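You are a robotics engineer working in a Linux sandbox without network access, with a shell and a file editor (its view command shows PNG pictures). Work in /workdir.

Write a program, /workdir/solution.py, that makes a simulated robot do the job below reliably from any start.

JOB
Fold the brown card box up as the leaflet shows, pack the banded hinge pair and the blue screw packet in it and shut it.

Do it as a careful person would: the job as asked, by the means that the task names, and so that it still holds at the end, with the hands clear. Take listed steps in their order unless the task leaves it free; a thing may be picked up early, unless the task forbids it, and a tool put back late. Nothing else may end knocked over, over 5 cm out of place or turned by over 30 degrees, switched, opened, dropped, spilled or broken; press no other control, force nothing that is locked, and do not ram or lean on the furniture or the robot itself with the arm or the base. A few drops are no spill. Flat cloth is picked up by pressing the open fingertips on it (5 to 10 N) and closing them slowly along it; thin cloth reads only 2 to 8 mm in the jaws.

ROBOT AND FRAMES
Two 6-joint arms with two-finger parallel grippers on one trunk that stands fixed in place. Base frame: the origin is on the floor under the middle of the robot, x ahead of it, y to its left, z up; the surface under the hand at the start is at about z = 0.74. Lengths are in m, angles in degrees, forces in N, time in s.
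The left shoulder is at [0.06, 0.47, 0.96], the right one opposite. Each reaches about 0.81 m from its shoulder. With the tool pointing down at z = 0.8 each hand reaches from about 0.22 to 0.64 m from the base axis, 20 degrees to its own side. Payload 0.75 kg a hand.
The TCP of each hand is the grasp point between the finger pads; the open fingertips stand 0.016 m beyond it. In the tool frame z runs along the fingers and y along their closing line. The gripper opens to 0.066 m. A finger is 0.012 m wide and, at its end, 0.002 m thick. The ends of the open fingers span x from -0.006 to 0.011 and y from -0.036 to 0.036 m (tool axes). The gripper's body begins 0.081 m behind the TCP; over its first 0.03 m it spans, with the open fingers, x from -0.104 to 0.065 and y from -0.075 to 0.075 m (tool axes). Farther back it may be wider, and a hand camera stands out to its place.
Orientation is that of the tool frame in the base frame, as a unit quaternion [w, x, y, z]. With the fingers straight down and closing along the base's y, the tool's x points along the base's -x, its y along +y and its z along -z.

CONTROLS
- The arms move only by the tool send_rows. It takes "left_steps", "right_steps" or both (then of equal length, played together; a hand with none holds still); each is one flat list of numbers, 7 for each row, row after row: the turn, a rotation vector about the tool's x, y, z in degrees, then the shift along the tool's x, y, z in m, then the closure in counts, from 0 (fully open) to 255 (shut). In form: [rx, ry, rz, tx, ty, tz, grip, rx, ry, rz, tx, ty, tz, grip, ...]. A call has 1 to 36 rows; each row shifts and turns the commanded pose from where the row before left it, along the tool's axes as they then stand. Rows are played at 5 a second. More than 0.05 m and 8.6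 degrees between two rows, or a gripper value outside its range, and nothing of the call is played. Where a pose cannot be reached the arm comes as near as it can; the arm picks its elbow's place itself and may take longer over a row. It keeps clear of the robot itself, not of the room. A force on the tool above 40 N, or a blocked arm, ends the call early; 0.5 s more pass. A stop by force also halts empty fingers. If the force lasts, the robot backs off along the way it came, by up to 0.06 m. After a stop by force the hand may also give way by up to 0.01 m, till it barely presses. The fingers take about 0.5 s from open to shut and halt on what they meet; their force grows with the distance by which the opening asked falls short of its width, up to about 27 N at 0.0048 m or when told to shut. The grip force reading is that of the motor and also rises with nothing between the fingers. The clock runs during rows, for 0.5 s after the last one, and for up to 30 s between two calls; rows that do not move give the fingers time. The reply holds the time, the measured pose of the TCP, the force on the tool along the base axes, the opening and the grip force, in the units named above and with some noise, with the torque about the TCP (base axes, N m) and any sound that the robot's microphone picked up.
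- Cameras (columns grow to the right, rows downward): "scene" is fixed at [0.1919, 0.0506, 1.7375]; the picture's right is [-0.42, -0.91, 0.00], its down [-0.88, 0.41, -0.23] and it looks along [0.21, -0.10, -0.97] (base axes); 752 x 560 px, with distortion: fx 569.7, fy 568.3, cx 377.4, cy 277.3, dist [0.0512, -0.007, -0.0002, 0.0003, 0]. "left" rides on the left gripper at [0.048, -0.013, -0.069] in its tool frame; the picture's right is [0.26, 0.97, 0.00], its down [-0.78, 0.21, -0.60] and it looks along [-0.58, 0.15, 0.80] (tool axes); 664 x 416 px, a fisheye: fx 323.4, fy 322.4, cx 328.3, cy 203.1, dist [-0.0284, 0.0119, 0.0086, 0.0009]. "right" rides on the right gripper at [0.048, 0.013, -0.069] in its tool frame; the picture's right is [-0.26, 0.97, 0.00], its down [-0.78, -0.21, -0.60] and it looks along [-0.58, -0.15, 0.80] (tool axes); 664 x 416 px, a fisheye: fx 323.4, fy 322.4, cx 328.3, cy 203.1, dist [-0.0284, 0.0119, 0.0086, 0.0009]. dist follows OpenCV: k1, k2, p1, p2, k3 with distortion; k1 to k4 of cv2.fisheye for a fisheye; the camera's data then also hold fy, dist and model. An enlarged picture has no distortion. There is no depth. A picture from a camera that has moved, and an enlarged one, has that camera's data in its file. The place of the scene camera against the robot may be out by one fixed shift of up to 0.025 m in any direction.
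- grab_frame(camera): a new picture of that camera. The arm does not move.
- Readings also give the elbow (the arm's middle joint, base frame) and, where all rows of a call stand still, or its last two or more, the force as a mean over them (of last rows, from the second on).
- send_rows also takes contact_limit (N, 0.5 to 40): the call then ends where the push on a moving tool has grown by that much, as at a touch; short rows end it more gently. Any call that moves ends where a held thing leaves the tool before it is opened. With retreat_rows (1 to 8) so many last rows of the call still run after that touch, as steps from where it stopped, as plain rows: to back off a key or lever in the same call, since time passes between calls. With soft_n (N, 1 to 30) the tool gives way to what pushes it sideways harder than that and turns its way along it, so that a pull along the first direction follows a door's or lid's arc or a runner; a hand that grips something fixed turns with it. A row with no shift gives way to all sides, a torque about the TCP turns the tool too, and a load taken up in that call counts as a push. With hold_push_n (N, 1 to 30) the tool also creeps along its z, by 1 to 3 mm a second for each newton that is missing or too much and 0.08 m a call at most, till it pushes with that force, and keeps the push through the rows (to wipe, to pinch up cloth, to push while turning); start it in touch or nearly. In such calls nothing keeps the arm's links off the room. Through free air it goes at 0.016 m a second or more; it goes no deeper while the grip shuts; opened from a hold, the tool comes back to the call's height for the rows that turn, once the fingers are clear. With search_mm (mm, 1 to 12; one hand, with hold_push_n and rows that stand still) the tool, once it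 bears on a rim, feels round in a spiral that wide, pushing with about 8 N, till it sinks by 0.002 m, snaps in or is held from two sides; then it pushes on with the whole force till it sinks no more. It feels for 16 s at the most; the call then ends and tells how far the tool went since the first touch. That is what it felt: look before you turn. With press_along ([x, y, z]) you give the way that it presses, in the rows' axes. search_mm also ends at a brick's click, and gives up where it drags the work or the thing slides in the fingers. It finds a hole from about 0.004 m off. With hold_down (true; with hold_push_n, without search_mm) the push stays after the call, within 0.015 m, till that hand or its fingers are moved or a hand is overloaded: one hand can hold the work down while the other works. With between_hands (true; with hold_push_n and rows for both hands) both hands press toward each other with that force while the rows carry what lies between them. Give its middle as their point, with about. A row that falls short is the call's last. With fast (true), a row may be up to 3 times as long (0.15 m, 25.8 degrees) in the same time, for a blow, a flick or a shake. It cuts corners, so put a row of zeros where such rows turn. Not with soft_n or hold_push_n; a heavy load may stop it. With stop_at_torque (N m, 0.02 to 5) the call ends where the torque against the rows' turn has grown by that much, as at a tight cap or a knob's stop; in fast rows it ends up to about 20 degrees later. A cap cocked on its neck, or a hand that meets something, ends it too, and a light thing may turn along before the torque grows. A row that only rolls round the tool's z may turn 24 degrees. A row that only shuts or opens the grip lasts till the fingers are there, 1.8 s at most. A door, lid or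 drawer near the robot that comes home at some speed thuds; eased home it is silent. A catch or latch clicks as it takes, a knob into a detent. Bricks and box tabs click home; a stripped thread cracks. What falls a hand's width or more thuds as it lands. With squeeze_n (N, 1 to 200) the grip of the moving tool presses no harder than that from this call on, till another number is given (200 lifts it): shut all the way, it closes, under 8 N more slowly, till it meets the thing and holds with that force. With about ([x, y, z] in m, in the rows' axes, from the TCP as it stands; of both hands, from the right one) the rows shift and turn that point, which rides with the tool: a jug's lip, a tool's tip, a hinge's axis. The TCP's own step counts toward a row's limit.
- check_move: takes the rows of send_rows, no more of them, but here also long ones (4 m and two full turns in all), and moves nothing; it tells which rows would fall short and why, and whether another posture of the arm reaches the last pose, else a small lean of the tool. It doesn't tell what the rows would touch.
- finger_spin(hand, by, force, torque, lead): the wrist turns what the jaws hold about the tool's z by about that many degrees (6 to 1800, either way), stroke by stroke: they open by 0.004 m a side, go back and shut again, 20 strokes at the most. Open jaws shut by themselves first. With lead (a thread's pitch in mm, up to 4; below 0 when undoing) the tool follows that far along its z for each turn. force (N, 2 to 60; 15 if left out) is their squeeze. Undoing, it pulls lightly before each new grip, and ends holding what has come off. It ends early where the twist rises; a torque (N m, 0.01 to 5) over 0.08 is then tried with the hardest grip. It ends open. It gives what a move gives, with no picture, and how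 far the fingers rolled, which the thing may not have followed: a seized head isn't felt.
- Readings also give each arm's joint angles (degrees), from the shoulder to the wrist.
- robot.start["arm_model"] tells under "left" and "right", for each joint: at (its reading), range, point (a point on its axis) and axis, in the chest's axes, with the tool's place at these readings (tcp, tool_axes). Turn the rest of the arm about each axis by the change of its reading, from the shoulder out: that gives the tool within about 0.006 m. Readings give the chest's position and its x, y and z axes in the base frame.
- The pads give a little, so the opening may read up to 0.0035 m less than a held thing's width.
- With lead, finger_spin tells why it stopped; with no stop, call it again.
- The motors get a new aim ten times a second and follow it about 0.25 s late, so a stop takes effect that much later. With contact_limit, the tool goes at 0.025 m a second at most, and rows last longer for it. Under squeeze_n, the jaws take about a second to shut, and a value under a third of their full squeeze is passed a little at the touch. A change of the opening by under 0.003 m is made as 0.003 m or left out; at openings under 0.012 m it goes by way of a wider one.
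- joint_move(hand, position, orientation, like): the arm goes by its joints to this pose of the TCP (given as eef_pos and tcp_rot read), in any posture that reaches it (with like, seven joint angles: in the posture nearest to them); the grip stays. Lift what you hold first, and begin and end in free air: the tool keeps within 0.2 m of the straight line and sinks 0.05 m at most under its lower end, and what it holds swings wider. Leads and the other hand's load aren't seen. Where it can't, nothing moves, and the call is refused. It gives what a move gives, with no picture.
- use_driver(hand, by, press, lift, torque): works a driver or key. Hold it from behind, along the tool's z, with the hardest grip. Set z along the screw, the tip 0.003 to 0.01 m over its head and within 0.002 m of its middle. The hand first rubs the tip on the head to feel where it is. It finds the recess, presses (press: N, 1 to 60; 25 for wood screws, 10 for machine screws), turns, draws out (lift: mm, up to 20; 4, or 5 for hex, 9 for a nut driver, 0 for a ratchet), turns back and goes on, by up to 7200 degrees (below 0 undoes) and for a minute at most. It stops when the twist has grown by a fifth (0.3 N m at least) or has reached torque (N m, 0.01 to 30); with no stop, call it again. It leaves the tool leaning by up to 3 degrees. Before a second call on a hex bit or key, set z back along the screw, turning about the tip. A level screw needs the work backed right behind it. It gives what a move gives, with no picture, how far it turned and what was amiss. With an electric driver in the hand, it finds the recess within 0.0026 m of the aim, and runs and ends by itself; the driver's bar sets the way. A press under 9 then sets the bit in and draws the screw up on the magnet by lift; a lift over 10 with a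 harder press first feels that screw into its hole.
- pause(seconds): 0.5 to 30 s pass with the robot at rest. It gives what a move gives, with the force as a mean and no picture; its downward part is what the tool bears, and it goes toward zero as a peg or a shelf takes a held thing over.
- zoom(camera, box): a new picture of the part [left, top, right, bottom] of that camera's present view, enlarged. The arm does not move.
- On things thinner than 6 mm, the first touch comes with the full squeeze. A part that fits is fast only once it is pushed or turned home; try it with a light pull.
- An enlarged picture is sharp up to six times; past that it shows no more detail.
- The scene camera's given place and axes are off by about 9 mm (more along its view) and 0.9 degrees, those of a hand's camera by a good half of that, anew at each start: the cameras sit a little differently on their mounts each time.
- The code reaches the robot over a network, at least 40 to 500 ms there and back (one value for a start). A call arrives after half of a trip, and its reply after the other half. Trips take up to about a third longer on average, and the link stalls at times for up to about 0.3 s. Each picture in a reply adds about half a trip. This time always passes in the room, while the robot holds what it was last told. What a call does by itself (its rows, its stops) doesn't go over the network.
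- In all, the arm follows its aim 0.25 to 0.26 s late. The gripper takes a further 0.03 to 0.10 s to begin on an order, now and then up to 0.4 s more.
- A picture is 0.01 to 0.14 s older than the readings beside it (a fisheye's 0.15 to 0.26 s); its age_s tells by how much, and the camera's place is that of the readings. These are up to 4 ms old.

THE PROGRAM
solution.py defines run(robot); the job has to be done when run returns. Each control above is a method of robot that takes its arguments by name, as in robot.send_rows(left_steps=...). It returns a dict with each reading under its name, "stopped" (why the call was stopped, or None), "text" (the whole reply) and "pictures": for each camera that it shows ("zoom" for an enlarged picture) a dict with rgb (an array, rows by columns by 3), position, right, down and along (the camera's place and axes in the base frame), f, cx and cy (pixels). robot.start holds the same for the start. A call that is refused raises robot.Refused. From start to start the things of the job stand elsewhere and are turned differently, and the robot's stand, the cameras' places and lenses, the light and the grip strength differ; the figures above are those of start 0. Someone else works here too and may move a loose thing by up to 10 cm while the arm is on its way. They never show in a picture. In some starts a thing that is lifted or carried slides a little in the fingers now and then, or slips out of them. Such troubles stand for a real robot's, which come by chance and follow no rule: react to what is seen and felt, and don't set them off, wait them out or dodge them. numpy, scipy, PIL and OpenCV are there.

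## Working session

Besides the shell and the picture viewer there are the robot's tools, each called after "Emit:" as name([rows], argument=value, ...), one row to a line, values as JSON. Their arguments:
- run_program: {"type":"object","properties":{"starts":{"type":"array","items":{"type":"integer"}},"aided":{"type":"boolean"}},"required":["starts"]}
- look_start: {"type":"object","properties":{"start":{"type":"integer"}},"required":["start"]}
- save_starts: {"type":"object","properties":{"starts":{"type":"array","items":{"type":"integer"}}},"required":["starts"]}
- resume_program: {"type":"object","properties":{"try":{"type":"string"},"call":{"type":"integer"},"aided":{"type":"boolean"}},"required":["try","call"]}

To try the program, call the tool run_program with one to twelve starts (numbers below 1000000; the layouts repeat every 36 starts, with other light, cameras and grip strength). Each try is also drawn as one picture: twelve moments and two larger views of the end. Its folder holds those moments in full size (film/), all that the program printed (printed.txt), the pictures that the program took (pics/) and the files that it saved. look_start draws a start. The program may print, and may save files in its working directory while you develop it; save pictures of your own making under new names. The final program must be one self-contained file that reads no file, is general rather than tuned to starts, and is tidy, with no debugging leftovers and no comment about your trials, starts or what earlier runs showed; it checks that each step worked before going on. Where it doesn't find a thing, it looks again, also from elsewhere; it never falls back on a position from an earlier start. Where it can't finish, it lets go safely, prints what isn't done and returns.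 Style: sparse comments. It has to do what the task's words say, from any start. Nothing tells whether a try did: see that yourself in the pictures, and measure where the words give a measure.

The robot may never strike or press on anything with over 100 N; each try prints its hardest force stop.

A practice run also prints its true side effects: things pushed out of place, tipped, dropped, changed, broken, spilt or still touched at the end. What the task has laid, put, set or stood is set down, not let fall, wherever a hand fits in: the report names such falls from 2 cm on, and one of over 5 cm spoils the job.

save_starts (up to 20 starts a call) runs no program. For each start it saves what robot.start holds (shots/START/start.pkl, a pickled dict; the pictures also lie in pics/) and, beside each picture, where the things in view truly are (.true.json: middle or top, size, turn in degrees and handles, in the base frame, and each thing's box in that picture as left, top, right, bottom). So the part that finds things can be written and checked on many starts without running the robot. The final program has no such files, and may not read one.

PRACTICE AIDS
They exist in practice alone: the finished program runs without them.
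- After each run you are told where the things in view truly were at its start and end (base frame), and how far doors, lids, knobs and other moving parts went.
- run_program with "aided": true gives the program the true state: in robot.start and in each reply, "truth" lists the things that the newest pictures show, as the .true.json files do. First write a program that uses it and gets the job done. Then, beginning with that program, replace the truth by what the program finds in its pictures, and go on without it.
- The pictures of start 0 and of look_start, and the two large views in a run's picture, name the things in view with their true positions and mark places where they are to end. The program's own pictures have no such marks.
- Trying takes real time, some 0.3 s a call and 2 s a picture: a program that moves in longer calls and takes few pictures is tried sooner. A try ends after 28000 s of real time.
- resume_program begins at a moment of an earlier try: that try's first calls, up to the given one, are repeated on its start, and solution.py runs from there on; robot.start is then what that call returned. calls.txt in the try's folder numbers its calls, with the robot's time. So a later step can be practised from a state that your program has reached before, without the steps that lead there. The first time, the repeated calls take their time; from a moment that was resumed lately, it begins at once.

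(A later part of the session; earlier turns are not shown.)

```bash
cd /workdir; ls; ls dev; wc -l dev/*.py solution.py; cat dev/resume.txt; cat solution.py
```

```text
dev
pics
runs
shots
solution.py
src
start0
__pycache__
aid.py
base.py
boxm.py
chk.py
hand.py
lay.py
m1.py
m2.py
p0_kin.py
plot.py
resume.txt
s_full.py
show.py
t1.py
t10.py
t2.py
t3.py
t4.py
t5.py
t6.py
t7.py
t8.py
t9.py
tape.py
txt.py
   24 dev/aid.py
  144 dev/base.py
   33 dev/boxm.py
   63 dev/chk.py
   12 dev/hand.py
   27 dev/lay.py
   77 dev/m1.py
  155 dev/m2.py
  263 dev/p0_kin.py
   11 dev/plot.py
   23 dev/s_full.py
   10 dev/show.py
   17 dev/t1.py
   32 dev/t10.py
   23 dev/t2.py
   23 dev/t3.py
   28 dev/t4.py
   25 dev/t5.py
   11 dev/t6.py
   11 dev/t7.py
   14 dev/t8.py
    9 dev/t9.py
   47 dev/tape.py
    5 dev/txt.py
   15 solution.py
 1102 total
flap 227
import sys;sys.path.insert(0,'/workdir/dev')
from m2 import *
def run(robot):
    c=Count(robot);b=Job(c,OFF25);h='left';on=[c.stage is None]
    def go(n):
        on[0]|=n==c.stage
        if on[0]: print('##',n,c.n)
        return on[0]
    if go('flap'): b.park('left','right');b.place((400,60));b.raise_panel(h,'lid flap',(0,254.5),(0,1),tool(0,0),41.2,0,0,0);b.unhold(h);b.place((405,60))
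    if go('wing1'): b.raise_panel(h,'left lid wing',(-82.3,202),(-1,0),tool(-90,0),42,46,165,15);b.place((385,60))
    if go('wing2'): b.raise_panel(h,'right lid wing',(82.3,202),(1,0),tool(-90,0),42,46,165,15);b.place((375,65))
    if go('lid'): b.hold('right',(0,-68.5),tool(90,30),0,12,z=53);b.look();b.lid_up();b.look()
    if go('over'): b.lid_over();b.look()
    if go('tuck'):
        b.unhold('right');b.look();b.tuck();b.wait(20);w=b.arms[h].way._replace(force=np.zeros(3));b.move(h,w._replace(tip=w.tip+vec(0,25,40)),speed=6);b.say('free');b.park('left','right');b.wait(10);b.say('end');b.snap(80)
```

```bash
cd /workdir; cat dev/p0_kin.py
```

```text
"""Folds the card box, packs the hinge pair and the screw packet, and shuts it. Lengths are in mm, angles in degrees."""
import re
from collections import namedtuple

import cv2
import numpy as np
from scipy import ndimage, optimize
from scipy.spatial.transform import Rotation

X, Y, Z = np.eye(3)
TABLE = 740.0
HANDS = ('left', 'right')


class Failed(Exception):
    """A step of the job cannot be done."""


def sin(a):
    return np.sin(np.radians(a))


def cos(a):
    return np.cos(np.radians(a))


def atan(y, x):
    return np.degrees(np.arctan2(y, x))


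def wrap(a, period=360):
    return (a + period / 2) % period - period / 2


def vec(*v):
    return np.array(v, float)


def norm(v):
    return float(np.linalg.norm(v))


def turn(v):
    return cv2.Rodrigues(np.radians(np.asarray(v, float)))[0]


def turn_vector(R):
    return np.degrees(Rotation.from_matrix(R).as_rotvec())


def rx(a):
    return turn(X * a)


def ry(a):
    return turn(Y * a)


def rz(a):
    return turn(Z * a)


# ---------------------------------------------------------------- arms

UPPER_ARM, ELBOW_SKEW, FOREARM, HAND_LENGTH = 305.9, 11.23, 300.0, 199.7
FLANGE = ry(90)
TIP = vec(2.5, 0, 16)
OPEN = 66.0
STIFFNESS = 1000 * vec(4.5, 7, 3.8, 1.3, 2.5, 0.25)
LOWEST, HIGHEST = vec(-170, -100, 5, -170, -100, -170), vec(170, 68, 174, 170, 122, 170)

Way = namedtuple('Way', 'tip R gap force')


def tool(azimuth, tilt, roll=0):
    """Fingers leaning from straight down toward the azimuth; at roll 0 the closing line is level."""
    return rz(azimuth) @ ry(180 - tilt) @ rz(roll)


class Arm:
    """Kinematics of one arm, and the command that brings its soft joints to a wanted pose."""

    def __init__(self, name, reading):
        self.name = name
        self.side = -1 if name == 'left' else 1
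        self.shoulder = vec(60, -470 * self.side, 960)
        self.offset = np.zeros(6)
        self.shift = np.zeros(3)
        self.way = Way(None, None, OPEN, np.zeros(3))
        self.restart(reading)

    def chain(self, q):
        s = self.side
        A = rz(s * q[0])
        elbow = self.shoulder + A @ ry(q[1] + ELBOW_SKEW)[:, 2] * UPPER_ARM
        B = A @ ry(q[1] + q[2] - 90)
        wrist = elbow + B[:, 0] * FOREARM
        C = B @ rx(s * q[3])
        D = C @ ry(q[4])
        R = D @ rx(s * q[5]) @ FLANGE
        axes = np.array([s * Z, A[:, 1], A[:, 1], s * B[:, 0], C[:, 1], s * D[:, 0]])
        return wrist + R[:, 2] * HAND_LENGTH, R, axes, np.array([self.shoulder] * 2 + [elbow] + [wrist] * 3)

    def forward(self, q):
        return self.chain(q)[:2]

    def inverse(self, p, R, like):
        s = self.side
        w = p - R[:, 2] * HAND_LENGTH - self.shoulder
        d = norm(w)
        if d >= UPPER_ARM + FOREARM:
            return None
        azimuth = atan(w[1], w[0])
        a = np.degrees(np.arccos((UPPER_ARM ** 2 + d * d - FOREARM ** 2) / (2 * UPPER_ARM * d)))
        b = np.degrees(np.arccos((UPPER_ARM ** 2 + FOREARM ** 2 - d * d) / (2 * UPPER_ARM * FOREARM)))
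        q2, q3 = atan(np.hypot(w[0], w[1]), w[2]) - a - ELBOW_SKEW, 180 - b + ELBOW_SKEW
        M = (rz(azimuth) @ ry(q2 + q3 - 90)).T @ R @ FLANGE.T
        q4, q5, q6 = atan(M[1, 0], -M[2, 0]), np.degrees(np.arccos(np.clip(M[0, 0], -1, 1))), atan(M[0, 1], M[0, 2])
        both = [vec(s * azimuth, q2, q3, s * q4, q5, s * q6),
                vec(s * azimuth, q2, q3, s * wrap(q4 + 180), -q5, s * wrap(q6 + 180))]
        return both[0] if like is None else min(both, key=lambda q: np.abs(q - like).sum())

    def joints(self, reading):
        w, x, y, z = reading[self.name + '_tcp_rot']
        rough = np.delete(np.array(reading[self.name + '_joint angles'], float), 2)
        q = self.inverse(1000 * np.array(reading[self.name + '_eef_pos']), Rotation.from_quat([x, y, z, w]).as_matrix(), rough)
        return rough if q is None else q

    def tip_at(self, q):
        p, R = self.forward(q + self.offset)
        return p + R @ TIP + self.shift, R

    def joints_for(self, tip, R, like=None):
        q = self.inverse(tip - R @ TIP - self.shift, R, like)
        return None if q is None else q - self.offset

    def sag(self, q):
        """The joints' give under gravity, and the half width of their friction band."""
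        p, _, _, points = self.chain(q)
        out = rz(self.side * q[0])[:, 0] / 1000
        a, b, c = np.diff(np.array([points[0], points[2], points[3], p]) @ out)
        load = a + 0.893 * b + 0.281 * c
        return -vec(0, 3.07 * load, 1.116 * (b + 0.253 * c), 0, 1.07 * c, 0), vec(0.13, 0.33 + 1.81 * load, 0.43, 0.135, 0.176, 0.14)

    def restart(self, reading):
        self.q = self.joints(reading)
        self.drag, self.travel = vec(0, 0.225, 0.338, 0, 0.353, 0), np.zeros(6)
        give, band = self.sag(self.q)
        self.command = self.forward(self.q + give + band * self.drag)
        self.way = Way(*self.tip_at(self.q), self.way.gap, np.zeros(3))

    def settle(self, reading):
        """In free air: correct the kept command by what the reading shows."""
        q = self.joints(reading)
        aim = self.inverse(*self.command, q)
        if aim is not None:
            give, band = self.sag(q)
            self.drag = np.where(np.abs(self.travel) > 1, self.drag, np.clip((aim - q - give) / band, -1, 1))
            self.command = self.forward(q + give + band * self.drag)
        self.q = q
        self.way = Way(*self.tip_at(q), self.way.gap, np.zeros(3))

    def row(self, way):
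        q = self.joints_for(way.tip, way.R, self.q)
        if q is None:
            raise Failed(f'the {self.name} hand cannot reach its work')
        p, R, axes, points = self.chain(q)
        push = np.cross(axes, p + R @ TIP - points) @ way.force / STIFFNESS
        step = q - self.q
        self.drag = np.clip(self.drag + (step + np.clip(0.2 * push, -0.15, 0.15)) / 0.08, -1, 1)
        self.travel = step + np.where(step * self.travel < 0, 0, self.travel)
        self.q, self.way = q, way
        give, band = self.sag(q)
        (p0, R0), (p1, R1) = self.command, self.forward(q + give + band * self.drag + push)
        r, t = turn_vector(R0.T @ R1), R0.T @ (p1 - p0)
        over = max(norm(r) / 8.4, norm(t) / 49, 1)
        self.command = p0 + R0 @ t / over, R0 @ turn(r / over)
        return [*(r / over), *(t / over / 1000), np.clip(255 * (1 - way.gap / OPEN), 0, 255)]

    def line(self, ways, speed=25, spin=6, rows=1):
        """Ways cut into rows; a gap of 0 shuts the fingers at once."""
        path, a = [], self.way
        for b in ways:
            b = b._replace(gap=a.gap) if b.gap is None else b
            r = turn_vector(a.R.T @ b.R)
            ramp = a.gap > 0 and b.gap > 0
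            n = max(rows, int(np.ceil(max(norm(b.tip - a.tip) / speed, norm(r) / spin))))
            for t in np.arange(1, n + 1) / n:
                path.append(Way(a.tip + (b.tip - a.tip) * t, a.R @ turn(r * t),
                                a.gap + (b.gap - a.gap) * t if ramp else b.gap, a.force + (b.force - a.force) * t))
            a = b
        return path

    def swing(self, way):
        """A move by the joints."""
        q = self.joints_for(way.tip, way.R)
        if q is None:
            raise Failed(f'the {self.name} hand cannot reach its work')
        n = 2 + int(max(norm(way.tip - self.way.tip) / 30, np.abs(q - self.q).max() / 5, norm(turn_vector(way.R @ self.way.R.T)) / 5))
        gap = self.way.gap if way.gap is None else way.gap
        return [Way(*self.tip_at(self.q + (q - self.q) * t), gap, np.zeros(3)) for t in np.arange(1, n + 1) / n]


class Rig:
    """Both arms, played together."""

    def __init__(self, robot):
        self.robot, self.reading = robot, robot.start
        self.arms = {h: Arm(h, robot.start) for h in HANDS}
        self.heard = ''

    def play(self, paths, carrying=False, **options):
        """Plays the rows; False if the call was stopped or fell short. Card that springs out of a pinch is no reason to stop."""
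        n = max(len(p) for p in paths.values()) + 1
        for h, p in paths.items():
            p = p + p[-1:] * (n - len(p))
            paths[h] = [b._replace(gap=a.gap) for a, b in zip([self.arms[h].way] + p, p)]
        i = 0
        while i < n:
            steps = {h + '_steps': [float(x) for way in p[i:i + 36] for x in self.arms[h].row(way)] for h, p in paths.items()}
            self.note(self.robot.send_rows(**steps, **options))
            why = self.reading['stopped']
            if not why:
                if 'out of reach' in self.reading['text']:
                    return False
                i += 36
                continue
            pressing = {h: [arm.way] * n for h, arm in self.arms.items() if arm.way.force.any()}
            for arm in self.arms.values():
                arm.restart(self.reading)
            if carrying or 'left the tool' not in why:
                return False
            paths = {**pressing, **paths}
            i = min(i + int(re.search(r'row (\d+)', why)[1]), n - 1)
        return True

    def note(self, reading):
        self.reading = reading
        self.heard += reading['text'] + '\n'

    def move(self, hand, *ways, speed=25, spin=6, rows=1, **options):
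        return self.play({hand: self.arms[hand].line(ways, speed, spin, rows)}, **options)

    def swing(self, **goals):
        done = self.play({h: self.arms[h].swing(way) for h, way in goals.items()})
        for h in goals:
            self.settle(h)
        return done

    def settle(self, hand):
        self.arms[hand].settle(self.reading)

    def wait(self, seconds):
        self.note(self.robot.pause(seconds=seconds))

    def gap(self, hand):
        return 1000 * self.reading[hand + '_grip_width']

    def tip(self, hand):
        return self.arms[hand].tip_at(self.arms[hand].joints(self.reading))

    def miss(self, hand):
        return self.tip(hand)[0] - self.arms[hand].way.tip
```

```bash
cd /workdir; cat dev/m2.py
```

```text
import sys;sys.path.insert(0,'/workdir/dev')
from p0_kin import *
from aid import *
from tape import Tape,Count
CARD=3.0
import json;SCENE=json.load(open('/workdir/start0/pics/000_scene.json'))
class Job(Rig):
    def __init__(s,robot,off):
        super().__init__(robot)
        for h in HANDS: s.arms[h].offset=np.array(off[h],float);s.arms[h].restart(s.reading)
        s.look()
    say=say;heard_all=''
    def look(s):
        b=true_box(s.reading)
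        if b: s.origin,s.yaw=b
        s.angle={**getattr(s,'angle',{}),**true_angles(s.reading)}
    def at(s,p,R,gap=None,force=(0,0,0)):
        B=rz(s.yaw);return Way(s.origin+B@np.asarray(p,float),B@R,gap,B@np.asarray(force,float))
    def snap(s,half=110):
        c=SCENE;d=np.array([c['right'],c['down'],c['along']])@((s.origin+Z*30)/1000-np.array(c['position']));u,v=c['cx']+c['f']*d[0]/d[2],c['cy']+c['f']*d[1]/d[2]
        s.robot.zoom(camera='scene',box=[int(u-half),int(v-half*.745),int(u+half),int(v+half*.745)])
    def park(s,*hs):
        s.swing(**{h:Way(vec(300,-300*s.arms[h].side-(0 if h=='right' else -150),980),tool(s.arms[h].side*50,15),OPEN,np.zeros(3)) for h in hs})
    def hold(s,h,p,R,gap=OPEN,force=20,z=CARD):
        p=vec(*p,z+6*abs(R[2,0]))
        s.swing(**{h:s.at(p+Z*90,R,gap)});s.move(h,s.at(p+Z*7,R),speed=12);s.settle(h)
        s.move(h,s.at(p,R),s.at(p,R,force=-force*Z),speed=3,rows=3);s.say('hold',h)
    def unhold(s,h):
        w=s.arms[h].way._replace(force=np.zeros(3));s.move(h,w,w._replace(tip=w.tip+Z*90),speed=15,rows=2)
    def drag(s,h,c,yaw):
        w=s.arms[h].way;D=rz(yaw-s.yaw)
        w=w._replace(tip=vec(*c,TABLE)+D@(w.tip-s.origin),R=D@w.R);s.move(h,w,speed=8,spin=3)
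        s.move(h,w._replace(tip=w.tip-np.clip(s.miss(h),-12,12)*[1.5,1.5,0]),speed=4);s.say('slid',h);s.look()
    def place(s,c,yaw=0):
        h='left';s.hold(h,(0,10),tool(-90,0),force=10);s.drag(h,c,yaw);s.unhold(h);s.look()
    def straddle(s,crease,out,R0):
        crease=vec(*crease,0);out=vec(*out,0);axis=np.cross(out,Z)
        def way(lean,gap,back,z=CARD,push=18):
            Q=turn(axis*lean);return s.at(crease-out*back+Z*z+Q@out*gap/2,Q@R0,gap,-push*Z)
        return way
    def lift_edge(s,h,P,L):
        d=4;g=L+d+6;out=P(0,g,0).tip-P(0,g,1).tip;axis=np.cross(out,Z)
        def level(lean,gap=g,z=0,push=24,pull=0):
            w=P(lean,gap,d,max(CARD,-gap*sin(lean))+z+.8,push);return w._replace(force=w.force-pull*out)
        lean=-4
        s.swing(**{h:level(lean,z=65,push=0)});s.move(h,level(lean,z=7,push=0),speed=14);s.settle(h)
        s.move(h,level(lean,push=0),level(lean),speed=3,rows=3)
        for k in range(12):
            m=-axis@s.reading[h+'_moment'];print(' level',round(lean,1),round(m,2),end='')
            if m>.1 and k: break
            lean+=-2 if m>.1 else .6
            s.move(h,level(lean))
        s.move(h,level(lean,g-6,pull=4)._replace(gap=g-15),rows=5,squeeze_n=9);s.say('pinch',h)
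        w=s.gap(h)
        s.move(h,level(8,w+1,pull=5)._replace(gap=w-9),level(42,w-1,pull=5)._replace(gap=L-10),spin=4);s.say('rolled',h)
        s.let_go(h,P,42,d)
    def let_go(s,h,P,lean,back):
        g=s.gap(h)
        s.move(h,P(lean,g,back,push=9),rows=2);s.move(h,P(lean-5,OPEN,back,push=9),rows=int((OPEN-g)/4)+1)
        s.move(h,P(lean-5,OPEN,back,push=0),P(lean-8,OPEN,back-2,9,0),P(0,OPEN,back-2,11,0),rows=2);s.settle(h);s.say('off',h)
    def close_in(s,h,P,L,start,back):
        """Sets the outer pad against the panel's edge and the inner finger down behind the crease."""
        gap=min(L*cos(start)+1.5*sin(start)+back,OPEN);over=min(OPEN-gap,4)
        s.move(h,P(0,OPEN,OPEN-L*cos(start)-7,9,0),P(0,gap,back+4,7,0),speed=4,rows=2)
        s.move(h,P(0,gap,back+4,push=0),P(0,gap,back+4),rows=2)
        return lambda lean,gap,back,*a,**k: P(lean,gap,back+4,*a,**k)
    def stroke(s,h,P,L,start):
        back=min(OPEN-L*cos(start)-3,26);P=s.close_in(h,P,L,start,back)
        high=L*sin(start)-1.5*cos(start)-1.5;ways=[]
        for lean in np.linspace(0,42,7):
            k=np.clip((high+back*sin(lean)+1.5*cos(lean))/L,0,1)
            gap=L*np.sqrt(1-k*k)+1.5*k+back*cos(lean)-1.5*sin(lean)
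            if k>=.93: break
            ways.append(P(lean,gap-1,back)._replace(gap=gap-5))
        if k>.85: lean=max(min(lean,40),32);ways+=[P(lean,back*cos(lean)+g,back) for g in(14,8,2)]
        s.move(h,ways[0],*ways,spin=4,speed=3,rows=2,squeeze_n=9);s.say('rolled',h)
        s.let_go(h,P,lean,back)
    def press(s,h,P,L,start,back,top,hold):
        r=.56*L
        P=s.close_in(h,P,L,start,back)
        def arc(t,push=18):
            u,z=r*cos(t)+1.5*sin(t)+back,r*sin(t)-1.5*cos(t)-1.5;return P(atan(z,u),min(np.hypot(u,z),OPEN),back,push=push)
        s.move(h,*[arc(t) for t in np.linspace(start+8,top,10)],spin=4,rows=2,squeeze_n=20);s.say('pressed',h)
        if hold: s.wait(hold)
        s.move(h,*[arc(t,11) for t in np.linspace(top,65,12)],P(10,OPEN,back,push=0),P(10,OPEN,back-4,8,0),P(0,OPEN,back-14,12,0),P(0,OPEN,back-14,70,0),speed=14);s.say('off',h)
    def raise_panel(s,h,name,crease,out,R0,L,back,top,hold):
        P=s.straddle(crease,out,R0);s.lift_edge(h,P,L);s.look()
        for k in range(4):
            if s.angle[name]<4: return
            if s.angle[name]>(58 if top or name=='lid flap' else 12): break
            s.stroke(h,P,L,s.angle[name]);s.look()
        if top: s.press(h,P,L,s.angle[name],back,top,hold);s.look()
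    def ear(s,sx,ey,hold=12,top=158):
        h='left';r=42
        def P(t,gap,z=30):
            d=vec(-sx*sin(t),ey*cos(t),0);az=atan(d[1],d[0])
            return s.at(vec(sx*86.5,ey*68.2,z)+d*r,tool(az,20) if sx<0 else tool(az+180,0),gap)
        s.swing(left=P(-5,36,80));s.move(h,P(-5,36),speed=14);s.settle(h);s.move(h,P(-3,5),rows=4)
        s.move(h,*[P(t,5) for t in np.linspace(10,top,12)],spin=7);s.say('ear in',h)
        if hold: s.wait(hold)
        s.move(h,*[P(t,5) for t in np.linspace(top-12,96,5)],spin=7);s.say('ear back',h)
        s.move(h,P(92,20),rows=3);s.move(h,P(92,20,80),speed=14);s.say('ear off',h)
    def scoop(s,start):
        h='right';Q=rx(50)
        def P(r,a): return s.at(vec(0,-71.6-r*cos(a),1.5+r*sin(a))+Q@Y*OPEN/2,Q@tool(0,0),OPEN)
        s.swing(right=P(135,30));s.move(h,P(116,6),speed=12);s.settle(h)
        s.move(h,P(108,1.8),P(80,2.5),speed=4);s.say('under',h)
        s.move(h,P(77,11),P(75,22),P(74,35),speed=5);s.say('scoop',h)
        s.move(h,*[P(r,a) for r,a in((73,50),(72,65),(71,80),(70,96))],speed=8);s.say('up',h);s.wait(8)
        s.move(h,P(74,80),P(78,55),P(85,40),P(120,35),P(140,45),speed=12);s.say('off',h)
    def roll(s,x=-20):
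        h='right'
        def P(y,z,lean,gap,force=(0,0,0)):
            Q=rx(lean);return s.at(vec(x,y,z)-Q@Y*gap/2,Q@tool(0,0),gap,force)
        def B(fw,wt,iw,d=28,f=0):
            t=fw+wt+iw;y=-71.6-50.1*cos(fw)-6.6*cos(fw+wt)-d*cos(t)-2.5*sin(t);z=1.5+50.1*sin(fw)+6.6*sin(fw+wt)+d*sin(t)-2.5*cos(t);lean=min(45,(270-t)*.75)
            return P(y,z,lean,max((y+73.1+25*cos(fw))/cos(lean),30 if t<180 else 8),(0,f*max(sin(t),0),f*min(cos(t),-.4*(t>180))))
        f,r=s.angle['front wall'],s.angle['wall top']+s.angle['inner wall']
        w=B(f-14,r,0);s.swing(right=w._replace(tip=w.tip+vec(0,-15,50)));s.move(h,w,speed=12);s.settle(h)
        s.move(h,*[B(f+(86-f)*t,r+4*t,3*t,f=3*t) for t in np.linspace(0,1,6)],speed=7);s.say('up',h)
        for bs in(((88,42,8),(88,58,9)),((88,72,10),(88,84,10)),((88,92,20),(88,93,40)),((89,93,55),(89,93,68)),((90,92,80),(90,90,90))): s.move(h,*[B(*b,f=8) for b in bs],speed=4,spin=3,rows=1,squeeze_n=27);s.say(f'roll {bs[-1]}',h)
        s.move(h,B(90,90,90,f=8)._replace(gap=0),rows=6);s.say('shut',h)
        s.unhold('left');s.park('left');w=s.arms[h].way;top=s.at((x,-73.1,50),np.eye(3)).tip
        for a in(-6,-12,-17)[:3*('click' not in s.heard_all)]:
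            Q=turn(rz(s.yaw)@X*a);s.move(h,Way(top+Q@(w.tip-top),Q@w.R,0,w.force),spin=2.5,squeeze_n=200);s.say(f'rock {a}',h)
        s.move(h,w,spin=4);s.say('back',h)
        s.move(h,P(-50,24,0,36),rows=5);s.say('open',h);s.move(h,P(-50,90,0,36),speed=12);s.say('off',h)

    def lid_up(s):
        h='left';b0=s.angle['lid flap']
        def H(bw,lid,b,gap,t=16):
            e=bw+lid;p=vec(0,71.6+50*cos(bw)+132.9*cos(e)+t*cos(e+b),1.5+50*sin(bw)+132.9*sin(e)+t*sin(e+b));return s.at(p,rx(e+b-90)@tool(0,0),gap)
        s.swing(left=H(0,0,b0,36,95));s.move(h,H(0,0,b0,36),speed=12);s.settle(h);s.move(h,H(0,0,b0,0),rows=6,squeeze_n=12);s.say('grip',h)
        s.move(h,*[H(bw,min(bw/3,12),b0-bw/8,0) for bw in np.linspace(0,76,9)],speed=12,spin=4);s.say('lid up',h);s.wait(5)
        s.move(h,*[H(bw,bw/8,b0-4,0) for bw in(65,55,42)],speed=12,spin=4);s.move(h,H(40,4,b0-4,24),rows=4);s.move(h,H(38,4,b0-4,24,70),speed=12);s.say('off',h)
    def lid_way(s,bw,lid,f=0,r=48):
        e=bw+lid;y=71.6+50*cos(bw)+r*cos(e)+2.5*sin(e);z=1.5+50*sin(bw)+r*sin(e)-2.5*cos(e)
        lean=np.interp(e,(40,90,140,180),(72,52,48,36));gap=np.clip((73.5-y)/cos(lean),6,OPEN);Q=rx(-lean)
        return s.at(vec(0,y,z)+Q@Y*gap/2,Q@tool(0,0),gap,(0,-f*sin(e)*(e<125),f*cos(e)))
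    def lid_over(s):
        h='left';bw,lid=s.angle['back wall'],s.angle['lid'];W=s.lid_way;w=W(bw-3,lid-8)
        s.swing(left=w._replace(tip=w.tip+vec(0,125,75)));s.move(h,w._replace(tip=w.tip+vec(0,100,35)),w,speed=12);s.say('under',h)
        s.move(h,*[W(bw+(90-bw)*t,lid+8*t,2) for t in np.linspace(0,1,6)],speed=7,spin=3);s.say('wall up',h)
        for ls in((20,30),(38,45),(50,54),(58,62)): s.move(h,*[W(91,l,4) for l in ls],speed=4,spin=3,squeeze_n=12);s.say(f'lid {ls[-1]}',h);s.snap(80)
    def tuck(s):
        h='right';b0=s.angle['lid flap']
        def F(e,b,f=0,t=30):
            k=b-e;p=vec(0,71.6-132.9*cos(e)-t*cos(k)-3.7*sin(k),51.6+132.9*sin(e)-t*sin(k)+3.7*cos(k));return s.at(p,rx(30)@tool(0,0),0,(0,f,0))
        e=90-s.angle['lid'];w=F(e,b0-15)
        s.swing(right=w._replace(tip=w.tip+vec(0,-15,40)));s.move(h,w,speed=10);s.settle(h)
        for eb in(((e,b0,1),(24,b0+10,3),(23,85,5)),((23,95,6),(22,103,6)),((19,102,6),(15.5,99,6))):
            s.move(h,*[F(*x) for x in eb],speed=3);s.say(f'flap {eb[-1]}',h);s.snap(80)
        s.move('left',s.lid_way(91,78,5),speed=3);s.say('follow','left')
        w=s.arms[h].way._replace(force=np.zeros(3));s.move(h,w._replace(tip=w.tip+vec(0,-25,6)),speed=6);s.say('off',h)
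        s.move('left',s.lid_way(91,92,10),speed=3);s.say('shut','left')
```

```bash
cd /workdir; cat dev/chk.py; cat dev/aid.py; cat dev/tape.py; cat dev/boxm.py; cat dev/hand.py; cat dev/s_full.py; cat dev/show.py; ls src; cat dev/lay.py
```

```text
"""Dry run: reach, joint limits and clearance between the hands and to the table."""
import sys;sys.path.insert(0,'/workdir/dev')
from p0_kin import *
import hand, itertools
from scipy.spatial import cKDTree
from tape import load,unpack
np.set_printoptions(precision=0,suppress=True,linewidth=200)
def cloud(P):
    out=[P]
    for i,j in itertools.combinations(range(len(P)),2):
        n=int(norm(P[i]-P[j])/8)+1;out.append(P[i]+(P[j]-P[i])*np.linspace(0,1,n+1)[:,None])
    A=np.vstack(out);return A[np.unique((A/4).round(),axis=0,return_index=True)[1]]
CL={}
def body(arm,way):
    g=int(round(way.gap/6)*6)
    if g not in CL: CL[g]={n:cloud(P*1000)-TIP for n,P in hand.parts(g/1000).items()}
    return {n:way.tip+P@way.R.T for n,P in CL[g].items()}
class Fake:
    n=0;stage=None
    def __init__(s,run): s.start=unpack(load(run)[0][2])
    def __getattr__(s,n): return lambda **k: s.start
def dry(Job,run='019'):
    class Dry(Job):
        worst={};seen=False
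        def play(s,paths,**k):
            n=max(len(p) for p in paths.values())
            for i in range(n):
                for h,p in paths.items():
                    a=s.arms[h];q0=a.q;a.row(p[min(i,len(p)-1)]);w=a.way
                    s.low(h[0]+' limit',min((a.q-LOWEST).min(),(HIGHEST-a.q).min()));s.low(h[0]+' jump',-np.abs(a.q-q0).max())
                    s.low(h[0]+' reach',606-norm(a.chain(a.q)[3][3]-a.shoulder));s.low(h[0]+' q5',abs(a.q[4]))
                    B=body(a,w);m=min((P[:,2].min()-TABLE,n) for n,P in B.items() if n[0]!='f');s.low(h[0]+' table',*m)
                    s.low(h[0]+' body',min((P[P[:,2]<860,0].min(initial=999) for P in B.values()))-172)
                if i%2==0:
                    A,B=(body(a,a.way) for a in s.arms.values())
                    if norm(s.arms['left'].way.tip-s.arms['right'].way.tip)<400:
                        T={m:cKDTree(P) for m,P in B.items()};s.low('hands',*min((t.query(P,distance_upper_bound=40)[0].min(),n+'/'+m) for n,P in A.items() for m,t in T.items()))
            return True
        def low(s,k,v,n=''):
            if v<s.worst.get(k,(1e9,))[0]: s.worst[k]=(v,n)
        def settle(s,h): pass
        def miss(s,h): return np.zeros(3)
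        def gap(s,h): return s.arms[h].way.gap or 45
        def look(s):
            if not s.seen: Job.look(s);s.seen=True
        def drag(s,h,c,yaw): Job.drag(s,h,c,yaw);s.origin,s.yaw=vec(*c,TABLE),yaw
        def snap(s,*a): pass
        def raise_panel(s,h,name,crease,out,R0,L,back,top,hold):
            P=s.straddle(crease,out,R0);s.lift_edge(h,P,L)
            for t in (21,38)[:2 if top else 1]: s.stroke(h,P,L,t)
            if top: s.press(h,P,L,66,back,top,hold)
            s.angle[name]=80 if top else 62;s.angle.update({'back wall':38,'lid':4})
        def tuck(s): s.angle['lid']=60;Job.tuck(s)
        def roll(s,*a): s.angle.update({'front wall':38,'wall top':2,'inner wall':38});Job.roll(s,*a)
        def say(s,tag,*hs):
            lim={'limit':5,'jump':-14,'reach':12,'q5':8,'table':12,'body':12,'hands':25}
            bad=[f'{k} {v:.0f}{n}' for k,(v,n) in s.worst.items() if v<lim[k.split()[-1]]]
            if bad: print(tag,bad)
            s.worst.clear()
    return Dry,Fake(run)
if __name__=='__main__':
    sys.path.insert(0,'/workdir');import solution
    solution.Job,fake=dry(solution.Job);solution.Count=lambda r:r;solution.run(fake)
"""Dev only: truth access and printing."""
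import numpy as np
from p0_kin import *
np.set_printoptions(precision=1,suppress=True,linewidth=200)
OFF25={'left':[-0.84,-0.38,0.43,2.25,0.49,4.42],'right':[-0.36,0.1,-0.75,1.01,1.49,2.87]}
PIV={'back wall':(0,71.6),'left side':(-86.5,0),'front wall':(0,-71.6),'right side':(86.5,0)}
def truth(r): return {t['name'].replace('brown card box ',''):t for t in r.get('truth',[])}
def true_box(r):
    T=truth(r)
    if 'brown card box' not in T: return None
    A=[(0,0)];B=[T['brown card box']['centre'][:2]]
    for n,v in PIV.items():
        if n in T: A.append(v);B.append(T[n]['pivot'][:2])
    A=np.array(A,float);B=np.array(B)*1000;a=A-A.mean(0);b=B-B.mean(0)
    yaw=atan((a[:,0]*b[:,1]-a[:,1]*b[:,0]).sum(),(a*b).sum()) if len(A)>2 else wrap(T['brown card box']['yaw'],180)
    return np.r_[B.mean(0)-rz(yaw)[:2,:2]@A.mean(0),TABLE],yaw
def true_angles(r): return {n:t['now'] for n,t in truth(r).items() if 'now' in t}
def short(n): return ''.join(x[0] for x in n.split()) if n!='lid' else 'lid'
def say(s,tag,*hs):
    r=s.reading;b=true_box(r)
    odd=[l.replace('the held thing left the tool; the commanded pose is now the measured one','SLIP').replace('stopped in row','row')[:110] for l in s.heard.split('\n') if not l.startswith(('left_','right_','chest','t:','truth','left joints','right joints','stops so')) and l.strip()];s.heard_all=getattr(s,'heard_all','')+s.heard;s.heard=''
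    print(getattr(s.robot,'n',''),tag,*[f"|{h[0]} e{s.miss(h).round().astype(int).tolist()} F{np.round(r[h+'_wrist_force']).astype(int).tolist()} w{s.gap(h):.0f}/{r[h+'_gripper_force']:.0f}".replace(', ',',') for h in hs],
      ' '.join(f"{short(n)}{v:.0f}" for n,v in sorted(true_angles(r).items()) if abs(v)>2 and abs(v-getattr(s,'said',{}).get(n,0))>1.5),*([f"@{b[0][0]:.0f},{b[0][1]:.0f},{b[1]:.1f}"] if b else []),*odd)
    s.said={**getattr(s,'said',{}),**{n:v for n,v in true_angles(r).items() if abs(v-getattr(s,'said',{}).get(n,0))>1.5}}
"""Dev only: records a try's replies, and on resume_program replays them so the program regains its own state."""
import pickle, os, sys, glob, builtins, numpy as np, cv2, copy
def pack(r):
    r=dict(r);r['pictures']={k:{**c,'rgb':cv2.imencode('.png',c['rgb'],[cv2.IMWRITE_PNG_COMPRESSION,1])[1]} for k,c in r.get('pictures',{}).items()};return r
def unpack(r):
    r=dict(r);r['pictures']={k:{**c,'rgb':cv2.imdecode(c['rgb'],1)} for k,c in r['pictures'].items()};return r
def load(run):
    f=open(glob.glob(f'/workdir/runs/{run}*/tape.pkl')[0],'rb');out=[]
    while 1:
        try: out.append(pickle.load(f))
        except EOFError: return out
class Tape:
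    def __init__(s,robot,old=None):
        s.robot=robot;s.old=old or [];s.n=0;s.out=open('tape.pkl','wb') if robot else None;s.say=builtins.print;s.warned=False
        if robot:
            s.Refused=robot.Refused
            if robot.start['t']>0:
                run,n=open('/workdir/dev/resume.txt').read().split();s.old=load(run)[:int(n)+1]
                assert abs(s.old[-1][2]['t']-robot.start['t'])<0.6,(s.old[-1][2]['t'],robot.start['t'])
                builtins.print=lambda *a,**k: s.say(*a,**k) if s.n>=len(s.old)-1 else None
        else: s.Refused=RuntimeError
        s.start=unpack(s.old[0][2]) if s.old else robot.start
        s.keep('start',{},s.start)
    def keep(s,name,k,r):
        if s.out: pickle.dump((name,k,pack(r)),s.out);s.out.flush()
    def __getattr__(s,name):
        def call(**k):
            if s.n+1<len(s.old):
                s.n+=1;n0,k0,r=s.old[s.n];assert n0==name,(s.n,n0,name)
                for a in k:
                    if a.endswith('steps') and not s.warned and (a not in k0 or len(k[a])!=len(k0[a]) or np.abs(np.array(k[a])-k0[a]).max()>1e-3): s.say('REPLAY DIFFERS at call',s.n);s.warned=True
                if s.out: pickle.dump((n0,k0,r),s.out)
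                return unpack(r)
            if not s.robot: raise SystemExit('tape ends')
            r=getattr(s.robot,name)(**k);s.n+=1;s.keep(name,k,r);return r
        return call

class Count:
    """No replay: only records, numbering the calls on from the resumed one."""
    def __init__(s,robot):
        s.robot=robot;s.start=robot.start;s.Refused=robot.Refused;s.stage,s.n=None,0;s.out=open('tape.pkl','wb')
        if robot.start['t']>0: s.stage,n=open('/workdir/dev/resume.txt').read().split();s.n=int(n)
        for i in range(s.n+1): pickle.dump(('start',{},pack(s.start) if i==s.n else {**s.start,'pictures':{}}),s.out)
    def __getattr__(s,name):
        def call(**k):
            r=getattr(s.robot,name)(**k);s.n+=1;pickle.dump((name,k,pack(r)),s.out);s.out.flush();return r
        return call
from base import *
def both(half): return [(x,y) for x,y in half]+[(-x,y) for x,y in half[::-1]]
def mir(P): return [(-x,y) for x,y in P[::-1]]
FE=[(89.5,-68.2),(89.5,-127.2),(124.6,-127.2),(134.6,-107.2),(134.6,-68.2)]
BE=[(89.5,68.2),(134.6,68.2),(134.6,105.2),(124.6,125.2),(89.5,125.2)]
SI=[(86.5,-68.2),(136.5,-68.2),(136.5,68.2),(86.5,68.2)]
WI=[(82.5,127.6),(90.6,129),(98.9,134.8),(107.3,144.3),(115.9,157.4),(124.3,173.5),(124.3,231.1),(82.5,247.3)]
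PAN={'floor':(None,None,None,both([(86.5,-71.6),(86.5,71.6)])),
'right side':('floor',(86.5,0),(0,-1),SI),'left side':('floor',(-86.5,0),(0,1),mir(SI)),
'right front ear':('right side',(0,-68.2),(-1,0),FE),'left front ear':('left side',(0,-68.2),(-1,0),mir(FE)),
'right back ear':('right side',(0,68.2),(1,0),BE),'left back ear':('left side',(0,68.2),(1,0),mir(BE)),
'front wall':('floor',(0,-71.6),(-1,0),both([(87.8,-121.7),(87.8,-76.8),(86.5,-71.6)])),
'wall top':('front wall',(0,-121.7),(-1,0),both([(83.7,-128.3),(83.9,-121.7)])),
'inner wall':('wall top',(0,-128.3),(-1,0),both([(80.7,-175),(83.7,-128.3)])),
'back wall':('floor',(0,71.6),(1,0),both([(86.6,71.6),(86.6,121.6)])),
'lid':('back wall',(0,121.6),(1,0),both([(82.5,121.6),(82.5,254.5)])),
'right lid wing':('lid',(82.3,0),(0,-1),WI),'left lid wing':('lid',(-82.3,0),(0,1),mir(WI)),
'lid flap':('lid',(0,254.5),(1,0),both([(77.3,254.5),(65.8,295.7)]))}
TAB=[(30,-175),(31.9,-178),(63.1,-178),(65,-175)];SLOT=[(29.1,-66.9),(65.9,-66.9),(65.9,-62.4),(29.1,-62.4)]
def frames(ang):
    F={}
    for n,(par,piv,ax,_) in PAN.items():
        if par is None: F[n]=(np.zeros(3),np.eye(3));continue
        t,R=F[par];o=np.r_[piv,1.5]/1000;Q=er(np.r_[ax,0]*ang.get(n,0.));F[n]=(t+R@(o-Q@o),R@Q)
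    return F
def solids(ang):
    F=frames(ang);return {n:np.array([F[n][0]+F[n][1]@[x/1000,y/1000,z] for z in(0,.003) for x,y in PAN[n][3]]) for n in PAN}
S=2
def flat_sdf():
    m=np.zeros((900*S,700*S),np.uint8);f=lambda P:np.round(((np.array(P)+[350,400])*S)*16).astype(np.int32)
    for P in [p[3] for p in PAN.values()]+[TAB,mir(TAB)]: cv2.fillPoly(m,[f(P)],1,cv2.LINE_8,4)
    for P in (SLOT,mir(SLOT)): cv2.fillPoly(m,[f(P)],0,cv2.LINE_8,4)
    return (cv2.distanceTransform(1-m,cv2.DIST_L2,5)-cv2.distanceTransform(m,cv2.DIST_L2,5))/S+0.25
import numpy as np, itertools
def box(x0,x1,y0,y1,z0,z1): return np.array(list(itertools.product((x0,x1),(y0,y1),(z0,z1))),float)
def finger(s,w):
    P=[]
    for z,x0,x1,y0,y1 in [(16,-3.5,8.5,0,2.2),(-45,-22,27,4,24),(-52,-23.5,28.5,4,25),(-81,-17,22,5,25)]:
        P+=[(x,s*(w*500+y),z) for x in(x0,x1) for y in(y0,y1)]
    return np.array(P)/1000
def parts(w):
    d405=(box(-23,23,-23,23,-14,14)@np.array([[.9,0,.42],[0,1,0],[-.42,0,.9]]).T+[-78,0,-112])
    return {'f+':finger(1,w),'f-':finger(-1,w),'rail':np.vstack([box(-20,24,-75,75,-106,-72),box(-32,36,-20,20,-106,-100)])/1000,
     'motor':box(-25,25,-24,24,-200,-106)/1000,'d405':d405/1000,'mount':np.vstack([box(-30,-20,-18,18,-140,-108),box(-75,-60,-14,14,-122,-108)])/1000,
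     'eye':box(42,66,-25,25,-88,-64)/1000}
import sys;sys.path.insert(0,'/workdir/dev')
from m2 import *
def run(robot):
    c=Count(robot);b=Job(c,OFF25);h='left';on=[c.stage is None]
    def go(n):
        on[0]|=n==c.stage
        if on[0]: print('##',n,c.n)
        return on[0]
    if go('start'): b.park('left','right');b.robot.grab_frame(camera='scene');b.place((400,180))
    if go('far'): b.raise_panel(h,'right side',(86.5,10),(1,0),tool(-90,0),50,40,152,30);b.place((402,180))
    if go('near'):
        b.raise_panel(h,'left side',(-86.5,10),(-1,0),tool(-90,0),50,40,152,30)
        if b.angle['left side']<60: return
        b.place((398,180));b.park(h)
    for sx in(1,-1):
      if go(f'ears{sx}') and not(sx>0 and c.stage=='near'):
        b.hold('right',(-sx*62,-110),tool(90,45),20);b.look()
        for ey in(-1,1): b.ear(sx,ey);b.look()
        b.unhold('right')
    if go('iw'): b.park('right');b.raise_panel(h,'wall top',(0,-121.7),(0,-1),tool(0,0),53.3,0,0,0);b.unhold(h);b.place((398,178))
    if b.angle.get('wall top',9)<6: return
    if go('scoop'): b.hold(h,(0,12),tool(-90,46),0);b.look();b.scoop(0);b.park('right');b.unhold(h);b.place((365,48))
    if go('roll'): b.hold(h,(0,20),tool(-90,46),0);b.look();b.roll();b.park('right');b.snap();b.say('front')
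import sys,glob,cv2,numpy as np
run=sys.argv[1];sel=sys.argv[2:] 
f=sorted(x for x in glob.glob(f'/workdir/runs/{run}*/pics/*.png') if '/000_' not in x)
if sel: f=[f[int(i)] for i in sel]
ims=[]
for x in f:
    m=cv2.imread(x);m=cv2.resize(m,(560,int(m.shape[0]*560/m.shape[1])),interpolation=cv2.INTER_AREA);o=np.zeros((420,560,3),np.uint8);o[:len(m)]=m[:420];cv2.putText(o,x.split('/')[-1][:-4],(4,16),0,0.6,(0,255,255),2);ims.append(o)
n=2 if len(ims) in(2,4) else 3
while len(ims)%n: ims.append(ims[0]*0)
cv2.imwrite('/tmp/a.png',np.vstack([np.hstack(ims[i:i+n]) for i in range(0,len(ims),n)]))
import sys;sys.path.insert(0,'/workdir/dev')
from boxm import *
import glob
def things(st):
    T={}
    for f in glob.glob(f'/workdir/shots/{st}/pics/*.true.json'):
        d=json.load(open(f));d=d if isinstance(d,list) else d.get('things',d)
        for t in d: T[t['name']]=t
    return T
if __name__=='__main__':
  ims=[]
  for st in range(36):
    T=things(st);S=pickle.load(open(f'/workdir/shots/{st}/start.pkl','rb'))
    im=np.full((260,380,3),255,np.uint8);f=lambda P:np.array([[ (0.65-p[1])*330,(0.85-p[0])*330] for p in P]).astype(np.int32)
    bc,bR,yaw=true_box(list(T.values()))
    for n,p in PAN.items(): cv2.polylines(im,[f([bc+bR@[x/1000,y/1000,0] for x,y in p[3]])],True,(30,90,160),1)
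    for n,t in T.items():
        if n.startswith('brown') or 'size' not in t or 'centre' not in t: continue
        R=rz(t['yaw']);s=np.array(t['size'])/2;c=np.array(t['centre'])
        col={'banded hinge pair':(0,150,0),'blue screw packet':(255,0,0),'leaflet':(0,0,255)}.get(n,(120,120,120))
        cv2.polylines(im,[f([c+R@(s*[a,b,0]) for a,b in((1,1),(1,-1),(-1,-1),(-1,1))])],True,col,1)
    r=T.get('steel rod')
    if r and r['centre'][1]>-.5: x,y,_=r['centre'];cv2.polylines(im,[f([(x-.21,-.6),(x-.21,y+.73),(.9,y+.73)])],False,(0,0,0),1)
    for h in SG: cv2.circle(im,tuple(f([S[h+'_eef_pos']])[0]),3,(255,0,255),-1)
    cv2.drawMarker(im,tuple(f([(0.38,0.0)])[0]),(0,0,0),0,8)
    cv2.putText(im,f'{st} {bc[0]:.2f} {bc[1]:.2f} {yaw:.0f}',(3,14),0,.45,(0,0,0),1);cv2.rectangle(im,(0,0),(379,259),(200,200,200));ims.append(im)
  cv2.imwrite('/tmp/a.png',np.vstack([np.hstack(ims[i:i+5]+[ims[0]*0]*(5-len(ims[i:i+5]))) for i in range(0,36,5)]))
```

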